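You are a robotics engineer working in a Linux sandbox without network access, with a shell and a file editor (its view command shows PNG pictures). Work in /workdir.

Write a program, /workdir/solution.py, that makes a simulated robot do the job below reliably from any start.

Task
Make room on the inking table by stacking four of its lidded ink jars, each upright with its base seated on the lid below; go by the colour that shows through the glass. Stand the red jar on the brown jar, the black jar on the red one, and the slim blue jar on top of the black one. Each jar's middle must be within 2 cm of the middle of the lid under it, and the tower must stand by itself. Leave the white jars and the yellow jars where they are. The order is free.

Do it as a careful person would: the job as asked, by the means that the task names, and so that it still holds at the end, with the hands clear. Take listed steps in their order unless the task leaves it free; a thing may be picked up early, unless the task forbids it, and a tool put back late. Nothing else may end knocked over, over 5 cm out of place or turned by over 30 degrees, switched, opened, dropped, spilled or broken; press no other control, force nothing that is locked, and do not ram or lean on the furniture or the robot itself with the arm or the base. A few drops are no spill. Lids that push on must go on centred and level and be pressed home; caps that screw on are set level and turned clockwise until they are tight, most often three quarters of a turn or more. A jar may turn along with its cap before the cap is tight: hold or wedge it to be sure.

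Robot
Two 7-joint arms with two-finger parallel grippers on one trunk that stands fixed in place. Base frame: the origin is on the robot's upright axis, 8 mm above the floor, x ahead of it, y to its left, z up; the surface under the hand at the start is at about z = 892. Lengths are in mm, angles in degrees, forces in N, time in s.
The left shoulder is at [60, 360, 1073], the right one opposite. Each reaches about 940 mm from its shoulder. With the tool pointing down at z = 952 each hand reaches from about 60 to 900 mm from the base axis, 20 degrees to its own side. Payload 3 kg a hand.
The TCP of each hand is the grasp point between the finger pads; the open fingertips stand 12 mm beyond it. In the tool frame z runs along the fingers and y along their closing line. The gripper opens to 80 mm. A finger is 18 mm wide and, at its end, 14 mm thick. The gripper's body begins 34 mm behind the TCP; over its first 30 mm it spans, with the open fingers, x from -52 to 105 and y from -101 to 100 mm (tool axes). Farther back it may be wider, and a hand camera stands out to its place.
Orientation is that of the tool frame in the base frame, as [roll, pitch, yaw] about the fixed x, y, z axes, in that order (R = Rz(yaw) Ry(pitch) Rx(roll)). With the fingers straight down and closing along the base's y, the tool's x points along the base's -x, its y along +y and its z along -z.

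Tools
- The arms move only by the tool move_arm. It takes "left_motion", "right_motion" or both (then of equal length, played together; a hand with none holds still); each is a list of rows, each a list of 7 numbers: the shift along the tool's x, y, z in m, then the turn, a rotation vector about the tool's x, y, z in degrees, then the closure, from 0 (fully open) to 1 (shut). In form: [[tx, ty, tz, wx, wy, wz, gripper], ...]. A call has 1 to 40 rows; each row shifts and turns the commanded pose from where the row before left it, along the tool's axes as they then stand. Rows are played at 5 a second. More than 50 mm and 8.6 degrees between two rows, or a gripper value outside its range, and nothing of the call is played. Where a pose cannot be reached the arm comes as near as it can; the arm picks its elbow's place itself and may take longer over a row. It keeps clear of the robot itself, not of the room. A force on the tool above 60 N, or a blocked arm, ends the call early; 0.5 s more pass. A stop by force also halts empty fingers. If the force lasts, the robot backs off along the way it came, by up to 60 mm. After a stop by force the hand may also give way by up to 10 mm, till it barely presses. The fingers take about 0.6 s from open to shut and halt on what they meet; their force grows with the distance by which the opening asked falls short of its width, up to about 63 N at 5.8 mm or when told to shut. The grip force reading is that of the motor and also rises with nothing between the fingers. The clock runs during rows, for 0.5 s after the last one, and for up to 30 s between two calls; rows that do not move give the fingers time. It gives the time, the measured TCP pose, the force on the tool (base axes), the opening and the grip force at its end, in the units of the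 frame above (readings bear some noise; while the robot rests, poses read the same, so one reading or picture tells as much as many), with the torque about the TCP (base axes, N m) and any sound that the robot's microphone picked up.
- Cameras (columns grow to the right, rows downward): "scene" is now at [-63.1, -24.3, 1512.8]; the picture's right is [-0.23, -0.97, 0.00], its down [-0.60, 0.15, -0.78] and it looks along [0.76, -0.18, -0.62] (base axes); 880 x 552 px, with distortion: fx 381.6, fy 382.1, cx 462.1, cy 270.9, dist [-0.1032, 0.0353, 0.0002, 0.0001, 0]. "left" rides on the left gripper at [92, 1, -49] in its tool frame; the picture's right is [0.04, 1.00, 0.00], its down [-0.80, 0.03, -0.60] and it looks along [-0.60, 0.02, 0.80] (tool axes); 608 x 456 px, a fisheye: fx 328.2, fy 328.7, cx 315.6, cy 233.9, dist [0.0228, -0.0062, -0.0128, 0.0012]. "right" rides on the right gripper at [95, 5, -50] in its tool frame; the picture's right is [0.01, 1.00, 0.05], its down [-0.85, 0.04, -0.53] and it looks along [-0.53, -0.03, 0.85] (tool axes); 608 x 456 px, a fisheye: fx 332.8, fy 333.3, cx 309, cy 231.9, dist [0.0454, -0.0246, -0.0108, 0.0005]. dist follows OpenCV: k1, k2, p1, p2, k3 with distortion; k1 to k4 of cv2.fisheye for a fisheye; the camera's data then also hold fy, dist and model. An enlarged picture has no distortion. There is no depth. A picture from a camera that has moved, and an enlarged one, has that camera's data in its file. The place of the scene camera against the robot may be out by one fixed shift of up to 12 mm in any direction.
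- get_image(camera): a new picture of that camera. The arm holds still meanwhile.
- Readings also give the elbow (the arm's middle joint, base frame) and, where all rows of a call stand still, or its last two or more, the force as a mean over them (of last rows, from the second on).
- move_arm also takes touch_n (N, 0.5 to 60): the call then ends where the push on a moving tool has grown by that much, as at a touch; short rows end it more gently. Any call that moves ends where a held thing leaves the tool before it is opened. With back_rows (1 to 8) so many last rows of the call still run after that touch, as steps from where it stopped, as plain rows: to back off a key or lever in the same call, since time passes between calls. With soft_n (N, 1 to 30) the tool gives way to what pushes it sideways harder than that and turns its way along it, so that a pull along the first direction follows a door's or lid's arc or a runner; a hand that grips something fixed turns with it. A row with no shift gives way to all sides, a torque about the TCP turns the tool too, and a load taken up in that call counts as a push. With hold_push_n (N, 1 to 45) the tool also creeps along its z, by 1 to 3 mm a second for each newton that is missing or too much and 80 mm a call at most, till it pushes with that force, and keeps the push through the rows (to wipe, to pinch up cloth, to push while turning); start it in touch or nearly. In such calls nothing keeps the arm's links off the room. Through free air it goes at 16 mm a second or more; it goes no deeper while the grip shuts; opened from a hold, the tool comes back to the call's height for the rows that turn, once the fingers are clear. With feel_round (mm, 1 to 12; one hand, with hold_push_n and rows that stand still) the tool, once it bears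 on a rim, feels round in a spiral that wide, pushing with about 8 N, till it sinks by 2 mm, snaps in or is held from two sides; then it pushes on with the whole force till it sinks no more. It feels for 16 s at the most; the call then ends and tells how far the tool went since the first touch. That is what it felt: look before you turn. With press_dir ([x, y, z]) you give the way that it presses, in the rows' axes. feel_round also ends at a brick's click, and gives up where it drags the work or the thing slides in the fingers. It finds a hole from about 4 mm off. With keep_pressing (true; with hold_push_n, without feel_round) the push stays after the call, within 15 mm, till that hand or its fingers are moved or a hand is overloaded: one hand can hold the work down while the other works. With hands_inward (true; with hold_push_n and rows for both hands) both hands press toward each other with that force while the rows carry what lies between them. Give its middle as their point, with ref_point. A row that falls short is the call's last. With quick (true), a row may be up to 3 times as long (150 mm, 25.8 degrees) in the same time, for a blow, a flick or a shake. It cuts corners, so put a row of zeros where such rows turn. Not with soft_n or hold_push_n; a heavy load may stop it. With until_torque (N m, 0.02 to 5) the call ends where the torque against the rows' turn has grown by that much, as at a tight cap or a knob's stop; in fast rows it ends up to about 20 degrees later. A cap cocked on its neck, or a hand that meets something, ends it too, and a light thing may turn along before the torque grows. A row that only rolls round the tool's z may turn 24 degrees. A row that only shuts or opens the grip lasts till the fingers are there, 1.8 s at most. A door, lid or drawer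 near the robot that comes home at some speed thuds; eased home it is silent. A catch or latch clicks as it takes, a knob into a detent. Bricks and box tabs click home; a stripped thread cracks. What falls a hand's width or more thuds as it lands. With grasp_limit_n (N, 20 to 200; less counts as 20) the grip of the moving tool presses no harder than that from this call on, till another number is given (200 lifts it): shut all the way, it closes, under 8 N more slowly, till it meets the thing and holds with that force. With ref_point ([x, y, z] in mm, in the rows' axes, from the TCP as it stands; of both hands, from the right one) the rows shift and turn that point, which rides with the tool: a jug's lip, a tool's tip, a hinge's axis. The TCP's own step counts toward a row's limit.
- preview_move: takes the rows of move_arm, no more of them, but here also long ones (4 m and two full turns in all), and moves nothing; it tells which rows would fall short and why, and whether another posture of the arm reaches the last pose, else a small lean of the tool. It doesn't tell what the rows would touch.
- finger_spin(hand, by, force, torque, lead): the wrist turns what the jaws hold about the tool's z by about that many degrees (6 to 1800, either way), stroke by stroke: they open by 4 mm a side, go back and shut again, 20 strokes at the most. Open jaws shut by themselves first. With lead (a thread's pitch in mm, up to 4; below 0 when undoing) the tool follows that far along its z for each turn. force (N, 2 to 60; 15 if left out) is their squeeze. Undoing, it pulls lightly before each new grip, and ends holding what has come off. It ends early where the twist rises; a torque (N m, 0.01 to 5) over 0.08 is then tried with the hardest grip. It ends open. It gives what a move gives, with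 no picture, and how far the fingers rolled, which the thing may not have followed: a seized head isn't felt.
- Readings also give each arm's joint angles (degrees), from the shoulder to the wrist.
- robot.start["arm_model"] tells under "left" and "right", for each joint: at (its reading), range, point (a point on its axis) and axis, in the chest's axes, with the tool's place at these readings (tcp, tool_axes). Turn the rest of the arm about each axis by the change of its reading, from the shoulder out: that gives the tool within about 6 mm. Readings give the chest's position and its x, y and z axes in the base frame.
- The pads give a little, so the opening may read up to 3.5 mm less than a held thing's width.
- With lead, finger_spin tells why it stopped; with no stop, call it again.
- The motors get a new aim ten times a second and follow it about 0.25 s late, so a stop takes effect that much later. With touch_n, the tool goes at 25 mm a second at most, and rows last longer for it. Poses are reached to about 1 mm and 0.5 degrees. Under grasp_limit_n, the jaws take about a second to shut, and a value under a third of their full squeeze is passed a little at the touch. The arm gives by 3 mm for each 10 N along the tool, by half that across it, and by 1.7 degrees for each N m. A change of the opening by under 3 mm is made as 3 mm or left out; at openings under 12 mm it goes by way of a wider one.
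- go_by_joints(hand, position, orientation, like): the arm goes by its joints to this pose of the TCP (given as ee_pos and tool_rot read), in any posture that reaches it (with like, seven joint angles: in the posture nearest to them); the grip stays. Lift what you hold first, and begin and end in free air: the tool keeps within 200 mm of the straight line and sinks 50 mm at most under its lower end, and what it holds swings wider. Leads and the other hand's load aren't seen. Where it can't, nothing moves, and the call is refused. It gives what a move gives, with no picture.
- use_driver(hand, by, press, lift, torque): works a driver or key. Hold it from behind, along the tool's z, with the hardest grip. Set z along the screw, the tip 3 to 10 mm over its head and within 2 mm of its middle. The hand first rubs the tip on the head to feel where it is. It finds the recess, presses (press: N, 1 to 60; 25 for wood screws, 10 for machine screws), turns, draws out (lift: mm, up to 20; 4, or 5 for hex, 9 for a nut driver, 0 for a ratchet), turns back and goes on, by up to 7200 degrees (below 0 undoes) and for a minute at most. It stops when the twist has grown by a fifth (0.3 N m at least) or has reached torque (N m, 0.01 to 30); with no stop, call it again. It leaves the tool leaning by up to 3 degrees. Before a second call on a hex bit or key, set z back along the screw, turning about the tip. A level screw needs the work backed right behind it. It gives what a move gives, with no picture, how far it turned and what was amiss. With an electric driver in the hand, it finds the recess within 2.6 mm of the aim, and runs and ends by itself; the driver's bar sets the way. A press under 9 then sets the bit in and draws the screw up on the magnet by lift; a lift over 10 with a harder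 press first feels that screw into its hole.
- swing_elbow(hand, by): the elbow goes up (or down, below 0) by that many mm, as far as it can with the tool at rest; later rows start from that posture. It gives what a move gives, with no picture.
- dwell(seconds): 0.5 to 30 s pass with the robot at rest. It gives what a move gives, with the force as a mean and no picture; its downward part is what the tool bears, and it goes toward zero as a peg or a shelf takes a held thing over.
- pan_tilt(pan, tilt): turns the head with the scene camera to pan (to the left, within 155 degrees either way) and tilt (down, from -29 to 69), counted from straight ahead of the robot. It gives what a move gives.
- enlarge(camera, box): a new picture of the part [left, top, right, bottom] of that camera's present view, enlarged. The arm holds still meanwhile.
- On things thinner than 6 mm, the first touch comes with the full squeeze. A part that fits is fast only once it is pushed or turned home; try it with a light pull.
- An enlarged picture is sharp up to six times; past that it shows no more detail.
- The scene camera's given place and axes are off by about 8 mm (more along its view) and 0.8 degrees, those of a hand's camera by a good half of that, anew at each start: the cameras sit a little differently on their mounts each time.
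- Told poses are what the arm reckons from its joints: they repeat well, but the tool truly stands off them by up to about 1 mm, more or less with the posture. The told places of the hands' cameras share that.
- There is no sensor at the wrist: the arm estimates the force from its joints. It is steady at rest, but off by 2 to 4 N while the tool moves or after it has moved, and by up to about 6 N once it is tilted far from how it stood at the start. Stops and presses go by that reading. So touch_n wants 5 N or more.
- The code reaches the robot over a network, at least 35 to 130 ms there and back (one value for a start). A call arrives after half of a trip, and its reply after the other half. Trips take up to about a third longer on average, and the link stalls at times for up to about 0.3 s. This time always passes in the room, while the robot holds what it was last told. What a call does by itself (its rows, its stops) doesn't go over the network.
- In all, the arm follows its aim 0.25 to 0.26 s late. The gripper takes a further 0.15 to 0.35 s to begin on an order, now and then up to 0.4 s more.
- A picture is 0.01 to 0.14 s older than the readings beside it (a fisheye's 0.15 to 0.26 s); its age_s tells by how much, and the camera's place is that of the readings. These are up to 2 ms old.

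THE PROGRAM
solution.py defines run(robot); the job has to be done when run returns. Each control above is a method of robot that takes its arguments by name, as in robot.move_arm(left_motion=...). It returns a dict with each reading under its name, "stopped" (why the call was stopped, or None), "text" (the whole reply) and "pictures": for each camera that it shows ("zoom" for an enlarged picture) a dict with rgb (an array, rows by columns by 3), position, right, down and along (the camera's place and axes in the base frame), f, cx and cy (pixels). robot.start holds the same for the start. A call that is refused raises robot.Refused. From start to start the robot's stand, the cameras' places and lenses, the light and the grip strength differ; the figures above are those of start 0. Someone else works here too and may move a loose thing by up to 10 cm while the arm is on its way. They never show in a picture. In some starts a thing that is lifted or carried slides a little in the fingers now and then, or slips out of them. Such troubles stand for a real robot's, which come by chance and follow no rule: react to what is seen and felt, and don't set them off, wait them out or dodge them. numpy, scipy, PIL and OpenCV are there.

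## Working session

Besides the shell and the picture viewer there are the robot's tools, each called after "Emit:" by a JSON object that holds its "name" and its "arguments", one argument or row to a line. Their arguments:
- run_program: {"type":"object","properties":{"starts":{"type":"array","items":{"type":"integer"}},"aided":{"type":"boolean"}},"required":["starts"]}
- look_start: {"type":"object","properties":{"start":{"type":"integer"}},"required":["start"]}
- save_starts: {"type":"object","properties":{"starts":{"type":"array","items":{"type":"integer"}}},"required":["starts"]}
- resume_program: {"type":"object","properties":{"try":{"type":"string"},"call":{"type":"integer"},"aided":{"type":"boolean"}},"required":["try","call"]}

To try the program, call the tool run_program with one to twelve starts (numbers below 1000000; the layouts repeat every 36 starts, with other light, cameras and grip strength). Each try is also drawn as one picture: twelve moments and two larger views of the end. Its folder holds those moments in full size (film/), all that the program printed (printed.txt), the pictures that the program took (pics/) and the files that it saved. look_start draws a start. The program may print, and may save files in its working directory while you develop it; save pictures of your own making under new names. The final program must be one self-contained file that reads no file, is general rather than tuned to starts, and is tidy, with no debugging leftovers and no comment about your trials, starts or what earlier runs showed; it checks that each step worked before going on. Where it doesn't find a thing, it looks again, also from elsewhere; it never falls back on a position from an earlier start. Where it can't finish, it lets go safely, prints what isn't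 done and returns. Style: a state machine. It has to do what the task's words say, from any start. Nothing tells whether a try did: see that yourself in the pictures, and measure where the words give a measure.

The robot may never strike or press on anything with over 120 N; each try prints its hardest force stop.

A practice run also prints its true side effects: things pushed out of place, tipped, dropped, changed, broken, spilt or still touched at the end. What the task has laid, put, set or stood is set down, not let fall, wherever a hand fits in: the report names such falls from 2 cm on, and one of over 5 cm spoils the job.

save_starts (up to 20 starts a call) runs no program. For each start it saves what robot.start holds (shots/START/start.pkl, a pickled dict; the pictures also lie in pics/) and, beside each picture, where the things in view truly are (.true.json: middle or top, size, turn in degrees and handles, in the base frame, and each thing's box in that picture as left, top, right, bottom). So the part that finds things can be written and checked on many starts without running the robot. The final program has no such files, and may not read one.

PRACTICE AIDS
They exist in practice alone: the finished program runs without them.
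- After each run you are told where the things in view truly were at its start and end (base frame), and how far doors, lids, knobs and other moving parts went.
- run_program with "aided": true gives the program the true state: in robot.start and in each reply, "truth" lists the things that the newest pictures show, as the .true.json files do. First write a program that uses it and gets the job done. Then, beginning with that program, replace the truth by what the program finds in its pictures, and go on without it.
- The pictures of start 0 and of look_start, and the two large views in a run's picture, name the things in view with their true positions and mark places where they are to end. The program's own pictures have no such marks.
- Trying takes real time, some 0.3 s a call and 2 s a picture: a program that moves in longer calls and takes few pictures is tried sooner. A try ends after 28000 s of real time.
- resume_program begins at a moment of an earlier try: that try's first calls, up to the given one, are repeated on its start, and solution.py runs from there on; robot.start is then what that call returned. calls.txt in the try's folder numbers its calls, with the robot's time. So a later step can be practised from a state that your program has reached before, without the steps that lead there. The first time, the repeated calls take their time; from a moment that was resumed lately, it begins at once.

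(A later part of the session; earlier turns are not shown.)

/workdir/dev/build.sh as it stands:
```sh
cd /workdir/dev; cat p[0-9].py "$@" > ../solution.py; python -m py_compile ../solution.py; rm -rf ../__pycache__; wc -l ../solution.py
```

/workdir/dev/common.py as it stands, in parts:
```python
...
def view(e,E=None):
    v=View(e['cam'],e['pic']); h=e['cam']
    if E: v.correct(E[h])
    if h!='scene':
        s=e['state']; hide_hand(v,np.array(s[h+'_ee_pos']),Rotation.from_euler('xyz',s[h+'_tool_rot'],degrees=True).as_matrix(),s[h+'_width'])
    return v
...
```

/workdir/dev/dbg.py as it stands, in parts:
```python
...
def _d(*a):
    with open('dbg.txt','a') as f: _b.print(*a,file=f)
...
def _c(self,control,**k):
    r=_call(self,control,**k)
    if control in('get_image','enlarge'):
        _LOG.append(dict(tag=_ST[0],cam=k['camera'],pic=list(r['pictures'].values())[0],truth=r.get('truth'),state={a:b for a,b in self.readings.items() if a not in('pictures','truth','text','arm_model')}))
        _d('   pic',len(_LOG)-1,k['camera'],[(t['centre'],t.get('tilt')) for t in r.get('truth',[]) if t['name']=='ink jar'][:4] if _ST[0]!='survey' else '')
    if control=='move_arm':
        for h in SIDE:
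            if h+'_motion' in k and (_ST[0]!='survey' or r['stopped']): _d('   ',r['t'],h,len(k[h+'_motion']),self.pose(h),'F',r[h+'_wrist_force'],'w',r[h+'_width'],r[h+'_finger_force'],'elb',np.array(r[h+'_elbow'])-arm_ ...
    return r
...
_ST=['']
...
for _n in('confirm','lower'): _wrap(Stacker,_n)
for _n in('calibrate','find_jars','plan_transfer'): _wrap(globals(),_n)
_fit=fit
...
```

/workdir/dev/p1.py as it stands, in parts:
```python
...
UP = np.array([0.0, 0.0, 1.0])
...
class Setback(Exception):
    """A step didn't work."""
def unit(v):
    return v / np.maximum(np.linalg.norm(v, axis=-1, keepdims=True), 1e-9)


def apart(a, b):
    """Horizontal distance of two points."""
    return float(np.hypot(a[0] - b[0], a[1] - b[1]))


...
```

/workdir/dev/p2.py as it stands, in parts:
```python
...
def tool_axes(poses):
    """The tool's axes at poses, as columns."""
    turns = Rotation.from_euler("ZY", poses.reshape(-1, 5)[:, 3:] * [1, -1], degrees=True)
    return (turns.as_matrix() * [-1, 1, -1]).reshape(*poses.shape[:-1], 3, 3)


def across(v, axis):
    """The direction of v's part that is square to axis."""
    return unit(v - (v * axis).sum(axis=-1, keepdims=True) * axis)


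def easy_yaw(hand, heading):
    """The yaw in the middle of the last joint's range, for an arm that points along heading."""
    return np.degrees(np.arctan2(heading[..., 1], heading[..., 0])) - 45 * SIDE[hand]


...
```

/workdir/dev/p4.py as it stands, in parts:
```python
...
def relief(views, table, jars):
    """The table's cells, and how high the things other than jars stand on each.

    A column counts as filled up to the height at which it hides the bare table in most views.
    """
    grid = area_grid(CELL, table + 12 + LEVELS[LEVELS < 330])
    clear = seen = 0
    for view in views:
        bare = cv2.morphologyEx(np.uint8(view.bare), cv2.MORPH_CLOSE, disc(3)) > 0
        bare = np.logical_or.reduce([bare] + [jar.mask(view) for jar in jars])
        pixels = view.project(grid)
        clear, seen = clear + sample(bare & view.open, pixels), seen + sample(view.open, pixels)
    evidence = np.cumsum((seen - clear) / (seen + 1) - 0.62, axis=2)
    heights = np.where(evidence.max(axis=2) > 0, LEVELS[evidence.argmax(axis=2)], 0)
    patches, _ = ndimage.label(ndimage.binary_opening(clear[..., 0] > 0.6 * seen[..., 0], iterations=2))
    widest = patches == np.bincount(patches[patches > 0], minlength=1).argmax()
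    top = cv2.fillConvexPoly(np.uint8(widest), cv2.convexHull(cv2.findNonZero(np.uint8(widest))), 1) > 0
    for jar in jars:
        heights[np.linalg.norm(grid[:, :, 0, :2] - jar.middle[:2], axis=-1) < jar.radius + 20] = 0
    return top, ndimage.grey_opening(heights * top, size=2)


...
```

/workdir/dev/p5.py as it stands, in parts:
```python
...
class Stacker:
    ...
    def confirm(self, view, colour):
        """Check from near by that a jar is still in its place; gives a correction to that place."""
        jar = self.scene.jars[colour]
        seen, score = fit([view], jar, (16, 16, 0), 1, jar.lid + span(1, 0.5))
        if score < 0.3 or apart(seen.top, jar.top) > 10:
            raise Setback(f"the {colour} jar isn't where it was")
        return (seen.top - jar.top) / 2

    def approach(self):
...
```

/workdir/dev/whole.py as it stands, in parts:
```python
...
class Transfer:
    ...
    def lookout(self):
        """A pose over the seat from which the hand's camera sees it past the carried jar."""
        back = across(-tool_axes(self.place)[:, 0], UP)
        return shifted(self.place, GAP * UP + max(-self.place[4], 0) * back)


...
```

View /workdir/dev/m0.png

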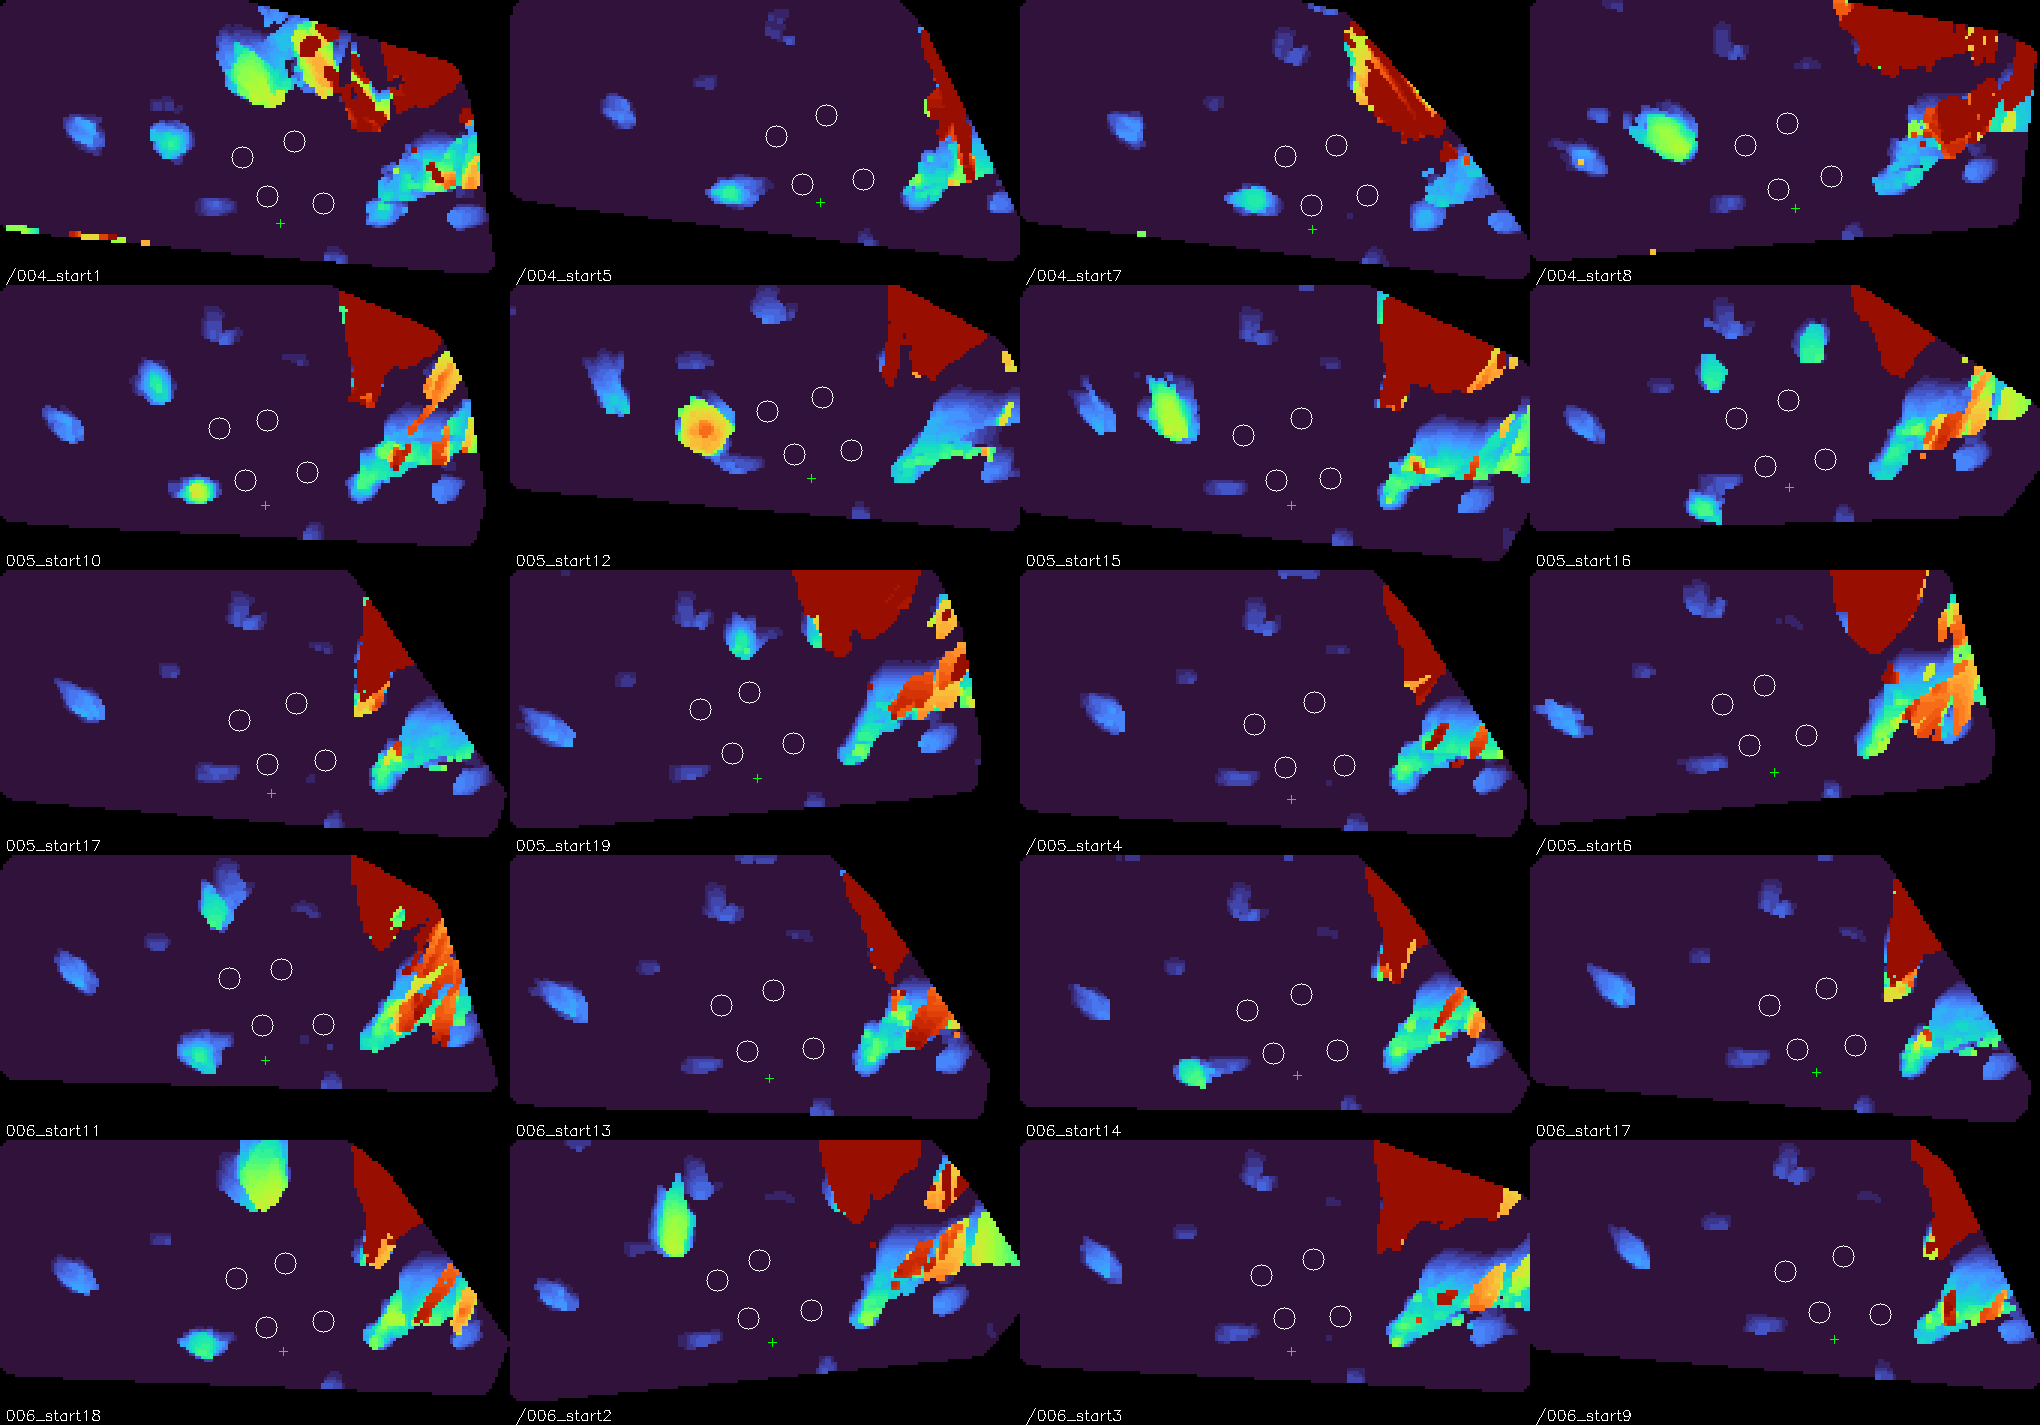

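```bash
cd /workdir/dev; sh build.sh dbg.py
```

```text
1044 ../solution.py
```

```bash
cd /workdir/dev; python - <<'EOF'
s=open('p4.py').read()
s=s.replace('''    widest = patches == np.bincount(patches[patches > 0], minlength=1).argmax()
    top = cv2.fillConvexPoly(np.uint8(widest), cv2.convexHull(cv2.findNonZero(np.uint8(widest))), 1) > 0
''','''    widest = np.uint8(patches == np.bincount(patches[patches > 0], minlength=1).argmax())
    cv2.fillConvexPoly(widest, cv2.convexHull(cv2.findNonZero(widest)), 1)
    top = widest.cumsum(axis=0) > 2  # all that lies behind the table's front edge
''')
open('p4.py','w').write(s)
EOF
sh build.sh dbg.py
```

```text
1045 ../solution.py
```

Emit:
{"name": "run_program", "arguments": {
  "starts": [10,12]
}}

```text
start 10: the program ran to its end; ended at 226 s after 113 calls; force stops 0; side effects: none; picture: runs/007_start10/film.png
truly, at the start (base frame, mm): ink jar middle [616.0, 22.0, 923.0], turned 16.0 degrees; ink jar middle [638.0, -142.0, 923.0], turned -19.0 degrees; ink jar middle [777.0, -35.0, 925.0], turned 1.0 degrees; ink jar middle [755.0, 92.0, 930.0], turned 11.0 degrees; lid middle [589.0, 146.0, 1087.0], turned -77.0 degrees; vegetable oil bottle middle [589.0, 146.0, 993.0], turned -77.0 degrees; lid middle [594.0, -291.0, 959.0], turned 10.0 degrees; lid middle [661.0, -335.0, 954.0], turned -24.0 degrees; ink jar middle [594.0, -291.0, 928.0], turned 10.0 degrees; water spray bottle trigger middle [857.0, -333.0, 1074.0], turned to -0.0 degrees (shut 0.0, open 20.0); lid middle [755.0, 92.0, 964.0], turned 11.0 degrees; ink jar middle [661.0, -335.0, 925.0], turned -24.0 degrees; lid middle [616.0, 22.0, 949.0], turned 16.0 degrees; lid middle [638.0, -142.0, 949.0], turned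 -19.0 degrees; lid middle [764.0, 514.0, 1101.0], turned -27.0 degrees; lid middle [597.0, -522.0, 939.0], turned 23.0 degrees
truly, at the end (base frame, mm): ink jar middle [636.0, -143.0, 984.0], turned 31.0 degrees; ink jar middle [638.0, -142.0, 923.0], turned -19.0 degrees; ink jar middle [635.0, -142.0, 1048.0], turned -29.0 degrees; ink jar middle [633.0, -145.0, 1120.0], turned 11.0 degrees; lid middle [633.0, -145.0, 1153.0], turned 11.0 degrees; lid middle [589.0, 146.0, 1087.0], turned -77.0 degrees; lid middle [594.0, -291.0, 959.0], turned 10.0 degrees; lid middle [635.0, -142.0, 1077.0], turned -29.0 degrees; lid middle [764.0, 514.0, 1101.0], turned -27.0 degrees; lid middle [597.0, -522.0, 939.0], turned 23.0 degrees
truly, parts that move: water spray bottle trigger turns from 0 (shut) to 20 (open) degrees: -0 at the start, -0 to -0 on the way, -0 at the end
Done: the red jar stands on the brown one, 2 mm off its middle.
Done: the black jar stands on the red one, 2 mm off its middle.
Done: the blue jar stands on the black one, 4 mm off its middle.

start 12: the program ran to its end; ended at 198 s after 113 calls; force stops 0; side effects: none; picture: runs/007_start12/film.png
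truly, at the start (base frame, mm): ink jar middle [684.0, -81.0, 921.0], turned -19.0 degrees; ink jar middle [695.0, -233.0, 921.0], turned -15.0 degrees; ink jar middle [837.0, -154.0, 923.0], turned 4.0 degrees; ink jar middle [799.0, -8.0, 928.0], turned -13.0 degrees; lid middle [647.0, -394.0, 957.0], turned 8.0 degrees; ink jar middle [647.0, -394.0, 926.0], turned 8.0 degrees; lid middle [714.0, -440.0, 952.0], turned -26.0 degrees; lid middle [695.0, -233.0, 947.0], turned -15.0 degrees; ink jar middle [714.0, -440.0, 923.0], turned -26.0 degrees; soda ash bottle middle [750.0, 155.0, 1027.0], turned 95.0 degrees; lid middle [684.0, -81.0, 947.0], turned -19.0 degrees; lid middle [643.0, -624.0, 937.0], turned 21.0 degrees; ink jar middle [643.0, -624.0, 916.0], turned 21.0 degrees; lid middle [799.0, -8.0, 962.0], turned -13.0 degrees
truly, at the end (base frame, mm): ink jar middle [696.0, -231.0, 982.0], turned -34.0 degrees; ink jar middle [695.0, -233.0, 921.0], turned -15.0 degrees; ink jar middle [695.0, -231.0, 1046.0], turned 4.0 degrees; ink jar middle [694.0, -233.0, 1118.0], turned -13.0 degrees; lid middle [694.0, -233.0, 1151.0], turned -13.0 degrees; lid middle [695.0, -231.0, 1075.0], turned 4.0 degrees; lid middle [647.0, -394.0, 957.0], turned 8.0 degrees
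truly, parts that move: water spray bottle trigger turns from 0 (shut) to 20 (open) degrees: -0 at the start, -0 to -0 on the way, -0 at the end
Done: the red jar stands on the brown one, 2 mm off its middle.
Done: the black jar stands on the red one, 1 mm off its middle.
Done: the blue jar stands on the black one, 3 mm off its middle.
```

```bash
cd /workdir; cut -c1-260 runs/007_start10/dbg.txt | head -110
```

```text
STATE survey 0.0
   pic 0 left 
   pic 1 right 
   pic 2 left 
   pic 3 right 
   pic 4 left 
   pic 5 right 
   pic 6 left 
   pic 7 right 
   pic 8 scene 
   calibrate -> (895.6658415530403, {'left': array([ 2.4,  2. , -6.4, -0.1,  0.4,  0. ]), 'right': array([-2.9,  1.7,  4.6, -0.1,  0.2,  0.4]), 'scene': array([-18.4,   8.6,   5.6,   0.5,   0.2,  -1. ])}, 0.9385665529010239)
   find_jars -> {'red': Jar(top=array([616. ,  22. , 956.3]), axis=array([0., 0., 1.]), lid=25.5, height=np.float64(60.60000002384186)), 'brown': Jar(top=array([ 637.4, -141.4,  956.3]), axis=array([0., 0., 1.]), lid=25.5, height=np.float64(60.60000002384186))
STATE plan 15.6
   plan_transfer -> (Transfer(colour='red', onto='brown', seat=array([ 637.4, -141.4,  956.3]), hand='right', pick=array([616. ,  22. , 924.1, 120. ,   5. ]), place=array([ 637.4, -141.4,  984.7,  135. ,    5. ])), np.float64(0.16736847401517904))
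STATE approach 15.6
    37.2 right 21 [617.7  21.7 983.5 119.8   5.3] F [-0.5, -0.2, -1.8] w 79.9 0.1 elb [ 19.3 -29.5  -2.8]  
STATE grasp 37.2
   pic 9 right []
   fit 0.55 [-1.  0.  0.]
   confirm -> [-0.5  0.   0. ]
    44.5 right 37 [616.   21.4 922.6 119.8   5.3] F [-0.5, -0.6, -0.6] w 79.9 0.0 elb [ 21.  -33.3  -3.6] stopped in row 33 (right hand): the force on the tool changed by as much as was asked; the commanded pose now lies on the row's line, as far along as the 
    45.7 right 3 [614.9  21.4 924.6 120.3   4.6] F [1.1, -0.3, -2.4] w 79.9 0.0 elb [ 21.9 -32.5  -3.9]  
    47.5 right 4 [614.9  21.4 924.6 120.3   4.6] F [1.2, -0.4, -2.2] w 57.5 27.2 elb [ 21.9 -32.5  -3.9]  
   pic 10 right []
STATE carry 47.5
    49.3 right 5 [614.9  21.6 981.6 120.3   4.9] F [-0.6, 1.6, -3.3] w 57.5 27.1 elb [ 19.7 -29.6  -3.8]  
   pic 11 right []
   slide [0. 0. 0.] like 0.76
    54.0 right 19 [ 636.9 -141.4 1025.5  134.6    4.8] F [0.8, -0.9, -3.5] w 57.5 27.0 elb [  7.9 -21.1  -1.7]  
STATE set_down 54.0
   pic 12 right []
   slide [0. 0. 0.] like 0.58
   fit 0.58 [-1.  0.  0.]
   confirm -> [-0.5  0.   0. ]
    55.4 right 3 [ 636.9 -141.4 1025.2  135.1    4.8] F [-0.3, -0.8, -1.6] w 57.5 27.5 elb [  7.7 -21.2  -1.6]  
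    60.5 right 28 [ 636.2 -142.6  986.   135.1    4.8] F [-1.1, -0.1, 0.4] w 57.5 27.2 elb [  8.  -23.9  -1.9] stopped in row 22 (right hand): the force on the tool changed by as much as was asked; the commanded pose now lies on the row's line, as far along as
   lower -> -0.6648446309994824
STATE release 60.5
    62.3 right 4 [ 636.2 -142.6  985.9  135.1    4.8] F [-1.1, -0.3, 0.1] w 79.9 0.1 elb [  7.9 -23.9  -1.9]  
STATE withdraw 62.3
    63.9 right 5 [ 635.9 -143.5 1043.8  135.1    5.1] F [-1.3, 0.3, -1.7] w 79.9 0.1 elb [  8.  -19.6  -1.8]  
    68.9 right 22 [ 399.8 -401.1 1318.8   42.1   18.4] F [0.4, -0.9, -2.5] w 79.9 0.1 elb [ 4.8 11.5  0.1]  
STATE survey 68.9
   pic 13 left 
   pic 14 right 
   pic 15 left 
   pic 16 right 
   pic 17 left 
   pic 18 right 
   pic 19 left 
   pic 20 right 
   pic 21 scene 
   calibrate -> (896.2804216100087, {'left': array([ 2.4,  2.2, -6.5, -0.2,  0.5,  0. ]), 'right': array([-2.4,  1.9,  4.4, -0.1,  0.1,  0.4]), 'scene': array([-18.7,   8.2,   5.8,   0.5,   0.2,  -1. ])}, 0.9444444444444444)
   find_jars -> {'red': Jar(top=array([ 636.6, -142.6, 1018.3]), axis=array([0., 0., 1.]), lid=25.5, height=np.float64(60.60000002384186)), 'brown': Jar(top=array([ 637.6, -141.6,  957.3]), axis=array([0., 0., 1.]), lid=25.5, height=np.float64(60.6000000238418
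STATE plan 84.8
   plan_transfer -> (Transfer(colour='black', onto='red', seat=array([ 636.6, -142.6, 1018.3]), hand='right', pick=array([777. , -34.4, 930.9,  75. ,  10. ]), place=array([ 636.6, -142.6, 1052.9,   45. ,   10. ])), np.float64(0.1352945034373659))
STATE approach 84.8
    107.6 right 22 [778.6 -36.1 988.   74.6  10.1] F [0.2, 0.1, -0.5] w 79.9 0.1 elb [ 20.8 -45.6 -13.3]  
STATE grasp 107.6
   pic 22 right []
   fit 0.54 [0. 3. 0.]
   confirm -> [0.  1.5 0. ]
    115.2 right 36 [777.5 -33.4 929.1  75.1  10. ] F [0.5, -1.2, -1.3] w 79.9 0.1 elb [ 21.3 -49.9 -12.8] stopped in row 34 (right hand): the force on the tool changed by as much as was asked; the commanded pose now lies on the row's line, as far along as the 
    116.4 right 3 [776.5 -33.3 931.1  75.1  10.1] F [0.4, 0.3, -1.9] w 79.9 0.0 elb [ 21.2 -49.8 -12.9]  
    118.2 right 4 [776.5 -33.3 931.   75.1  10. ] F [0.4, -0.1, -1.9] w 57.8 26.4 elb [ 21.1 -50.  -12.6]  
   pic 23 right []
STATE carry 118.2
    120.0 right 5 [776.9 -32.8 988.6  75.1  10.1] F [0.6, 0.6, -3.4] w 57.8 27.2 elb [ 20.5 -44.7 -11.5]  
   pic 24 right []
   slide [0. 0. 0.] like 0.70
    124.9 right 20 [ 636.9 -143.1 1094.4   45.1    9.7] F [-1.3, 0.2, -2.5] w 57.8 27.3 elb [  6.7 -16.7  -0.7]  
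STATE set_down 124.9
   pic 25 right []
   slide [0. 0. 0.] like 0.69
   fit 0.58 [-1.  1.  0.]
   confirm -> [-0.5  0.5  0. ]
    126.4 right 3 [ 635.7 -141.8 1094.    45.    10.1] F [0.2, -1.5, -2.5] w 57.8 27.0 elb [  7.1 -16.4  -1.2]  
    131.9 right 29 [ 635.9 -141.5 1054.1   45.1   10. ] F [-1.0, 0.7, -0.3] w 57.8 26.9 elb [  8.5 -21.2  -1.9] stopped in row 25 (right hand): the force on the tool changed by as much as was asked; the commanded pose now lies on the row's line, as far along a
   lower -> -0.7621689145398705
STATE release 131.9
    133.8 right 4 [ 635.9 -141.5 1054.    45.1   10. ] F [-1.1, 0.6, -0.5] w 79.9 0.1 elb [  8.5 -21.2  -1.9]  
STATE withdraw 133.8
    135.3 right 5 [ 636.  -141.2 1112.2   45.     9.8] F [0.3, -0.8, -1.8] w 79.9 0.0 elb [  4.7 -14.7  -1.3]  
    139.4 right 17 [ 398.5 -400.3 1318.5   41.7   18.1] F [0.9, 1.0, -1.2] w 79.9 0.0 elb [ 2.2  4.1 -0.2]  
STATE survey 139.4
   pic 26 left 
   pic 27 right 
   pic 28 left 
   pic 29 right 
   pic 30 left 
   pic 31 right 
   pic 32 left 
   pic 33 right 
   pic 34 scene 
   calibrate -> (895.009229763781, {'left': array([ 2.2,  1.6, -5.8, -0.2,  0.5,  0. ]), 'right': array([-3.2,  1.3,  5.6, -0.1,  0.2,  0.3]), 'scene': array([-17.8,   8.8,   6.1,   0.5,   0.2,  -1. ])}, 0.952054794520548)
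   find_jars -> {'black': Jar(top=array([ 635. , -141.8, 1083.8]), axis=array([0., 0., 1.]), lid=25.0, height=np.float64(65.0)), 'red': Jar(top=array([ 636. , -143.8, 1017.9]), axis=array([0., 0., 1.]), lid=25.5, height=np.float64(60.60000002384186)), 'brown':
STATE plan 155.4
   plan_transfer -> (Transfer(colour='blue', onto='black', seat=array([ 635. , -141.8, 1083.8]), hand='right', pick=array([755.8,  92.6, 941.8,  75. ,  25. ]), place=array([ 635. , -141.8, 1130.6,   75. ,   25. ])), np.float64(0.08958522791847563))
STATE approach 155.4
    178.2 right 24 [756.6  90.4 997.2  74.8  24.9] F [-1.4, 0.6, -2.5] w 79.9 0.0 elb [ 37.1 -60.4 -26.6]  
STATE grasp 178.2
   pic 35 right []
   fit 0.52 [0. 6. 0.]
   confirm -> [0. 3. 0.]
    184.7 right 35 [756.3  95.6 944.1  74.8  24.9] F [1.1, 0.1, -1.2] w 79.9 0.0 elb [ 39.2 -65.  -29.7] stopped in row 29 (right hand): the force on the tool changed by as much as was asked; the commanded pose now lies on the row's line, as far along as the t
    185.9 right 3 [755.3  95.5 946.3  75.4  25. ] F [-0.4, 0.1, -1.7] w 79.9 0.0 elb [ 38.9 -66.9 -29.4]  
    187.9 right 4 [755.3  95.5 946.2  75.3  25. ] F [-0.5, 0.1, -1.7] w 51.3 26.9 elb [ 38.9 -66.9 -29.5]  
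   pic 36 right []
STATE carry 187.9
    189.7 right 5 [755.5  95.1 999.4  75.3  25. ] F [0.4, -1.5, -2.8] w 51.3 26.9 elb [ 36.9 -60.  -25.8]  
```

View /workdir/runs/007_start10/film.png

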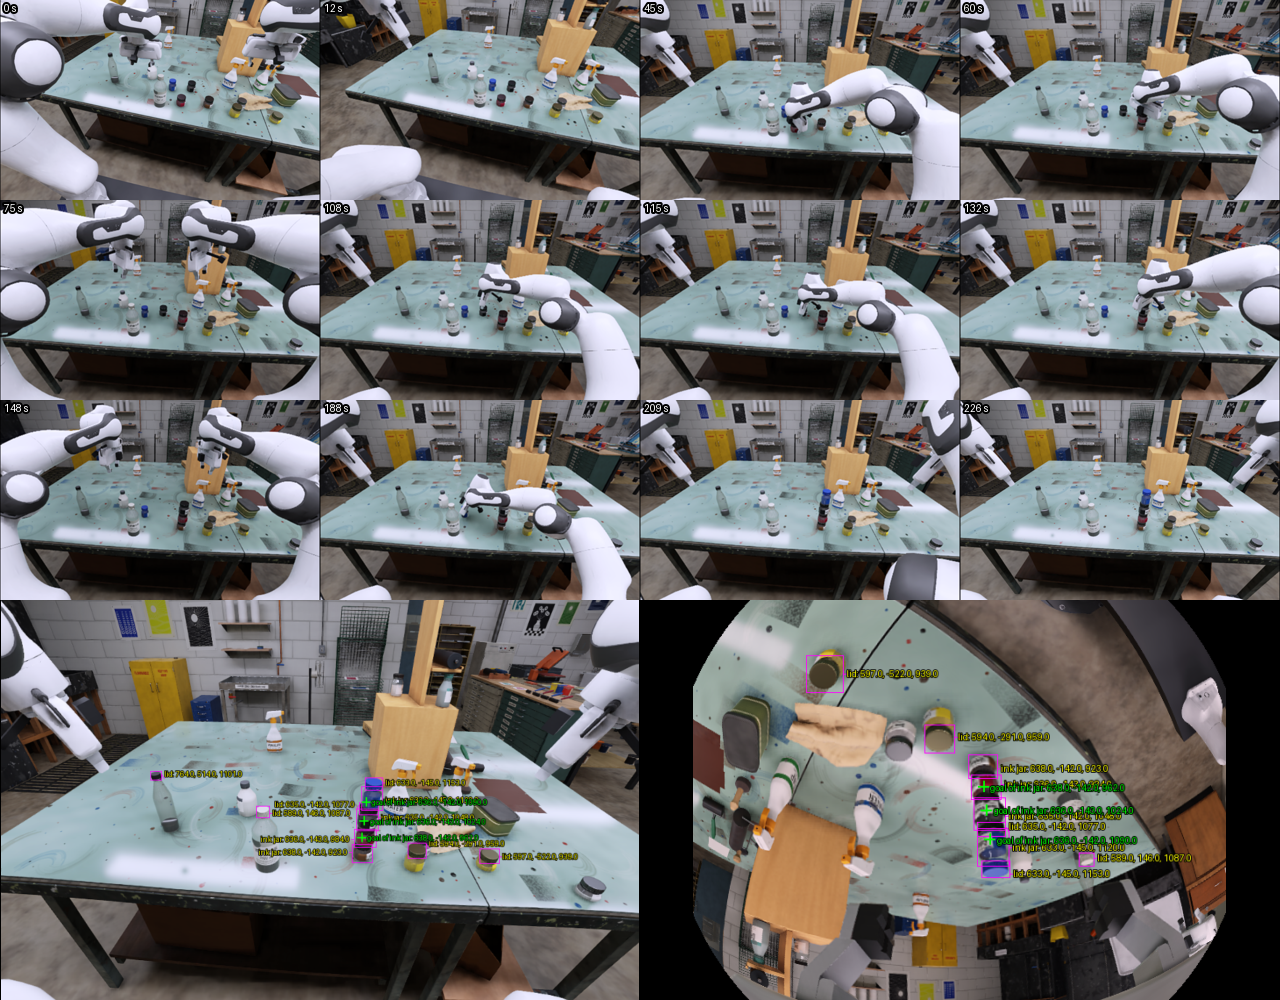

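```bash
cd /workdir/dev; python - <<'EOF'
s=open('p5.py').read()
s=s.replace('''        if score < 0.3 or apart(seen.top, jar.top) > 10:
            raise Setback(f"the {colour} jar isn't where it was")
        return (seen.top - jar.top) / 2
''','''        miss = square_to(seen.top - jar.top, unit(seen.top - view.position))
        if score < 0.3 or np.linalg.norm(miss) > 7:
            raise Setback(f"the {colour} jar isn't where it was")
        return square_to(miss, UP) / 2
''')
s=s.replace("across(-tool_axes(self.place)[:, 0], UP)","unit(square_to(-tool_axes(self.place)[:, 0], UP))")
open('p5.py','w').write(s)
s=open('p2.py').read()
a=s.index('def across'); b=s.index('def easy_yaw')
s=s[:a]+s[b:]
open('p2.py','w').write(s)
s=open('p1.py').read()
s=s.replace('''def apart(a, b):''','''def square_to(v, axis):
    """The part of v that is square to a unit axis."""
    return v - (v * axis).sum(axis=-1, keepdims=True) * axis


def across(v, axis):
    return unit(square_to(v, axis))


def apart(a, b):''')
open('p1.py','w').write(s)
s=open('dbg.py').read()
s=s.replace("r['stopped'] or ''","(r['stopped'] or '')[:70]").replace("        _d('   pic',","        if _ST[0]!='survey': _d('   pic',")
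s=s.replace("for _n in('calibrate','find_jars','plan_transfer')","""Jar.__repr__=lambda j:f"{j.top} {'' if j.axis[2]==1 else j.axis*10} r{j.lid} h{j.height:.1f}"
for _n in('calibrate','find_jars','plan_transfer')""")
open('dbg.py','w').write(s)
EOF
sh build.sh dbg.py
```

```text
1051 ../solution.py
```

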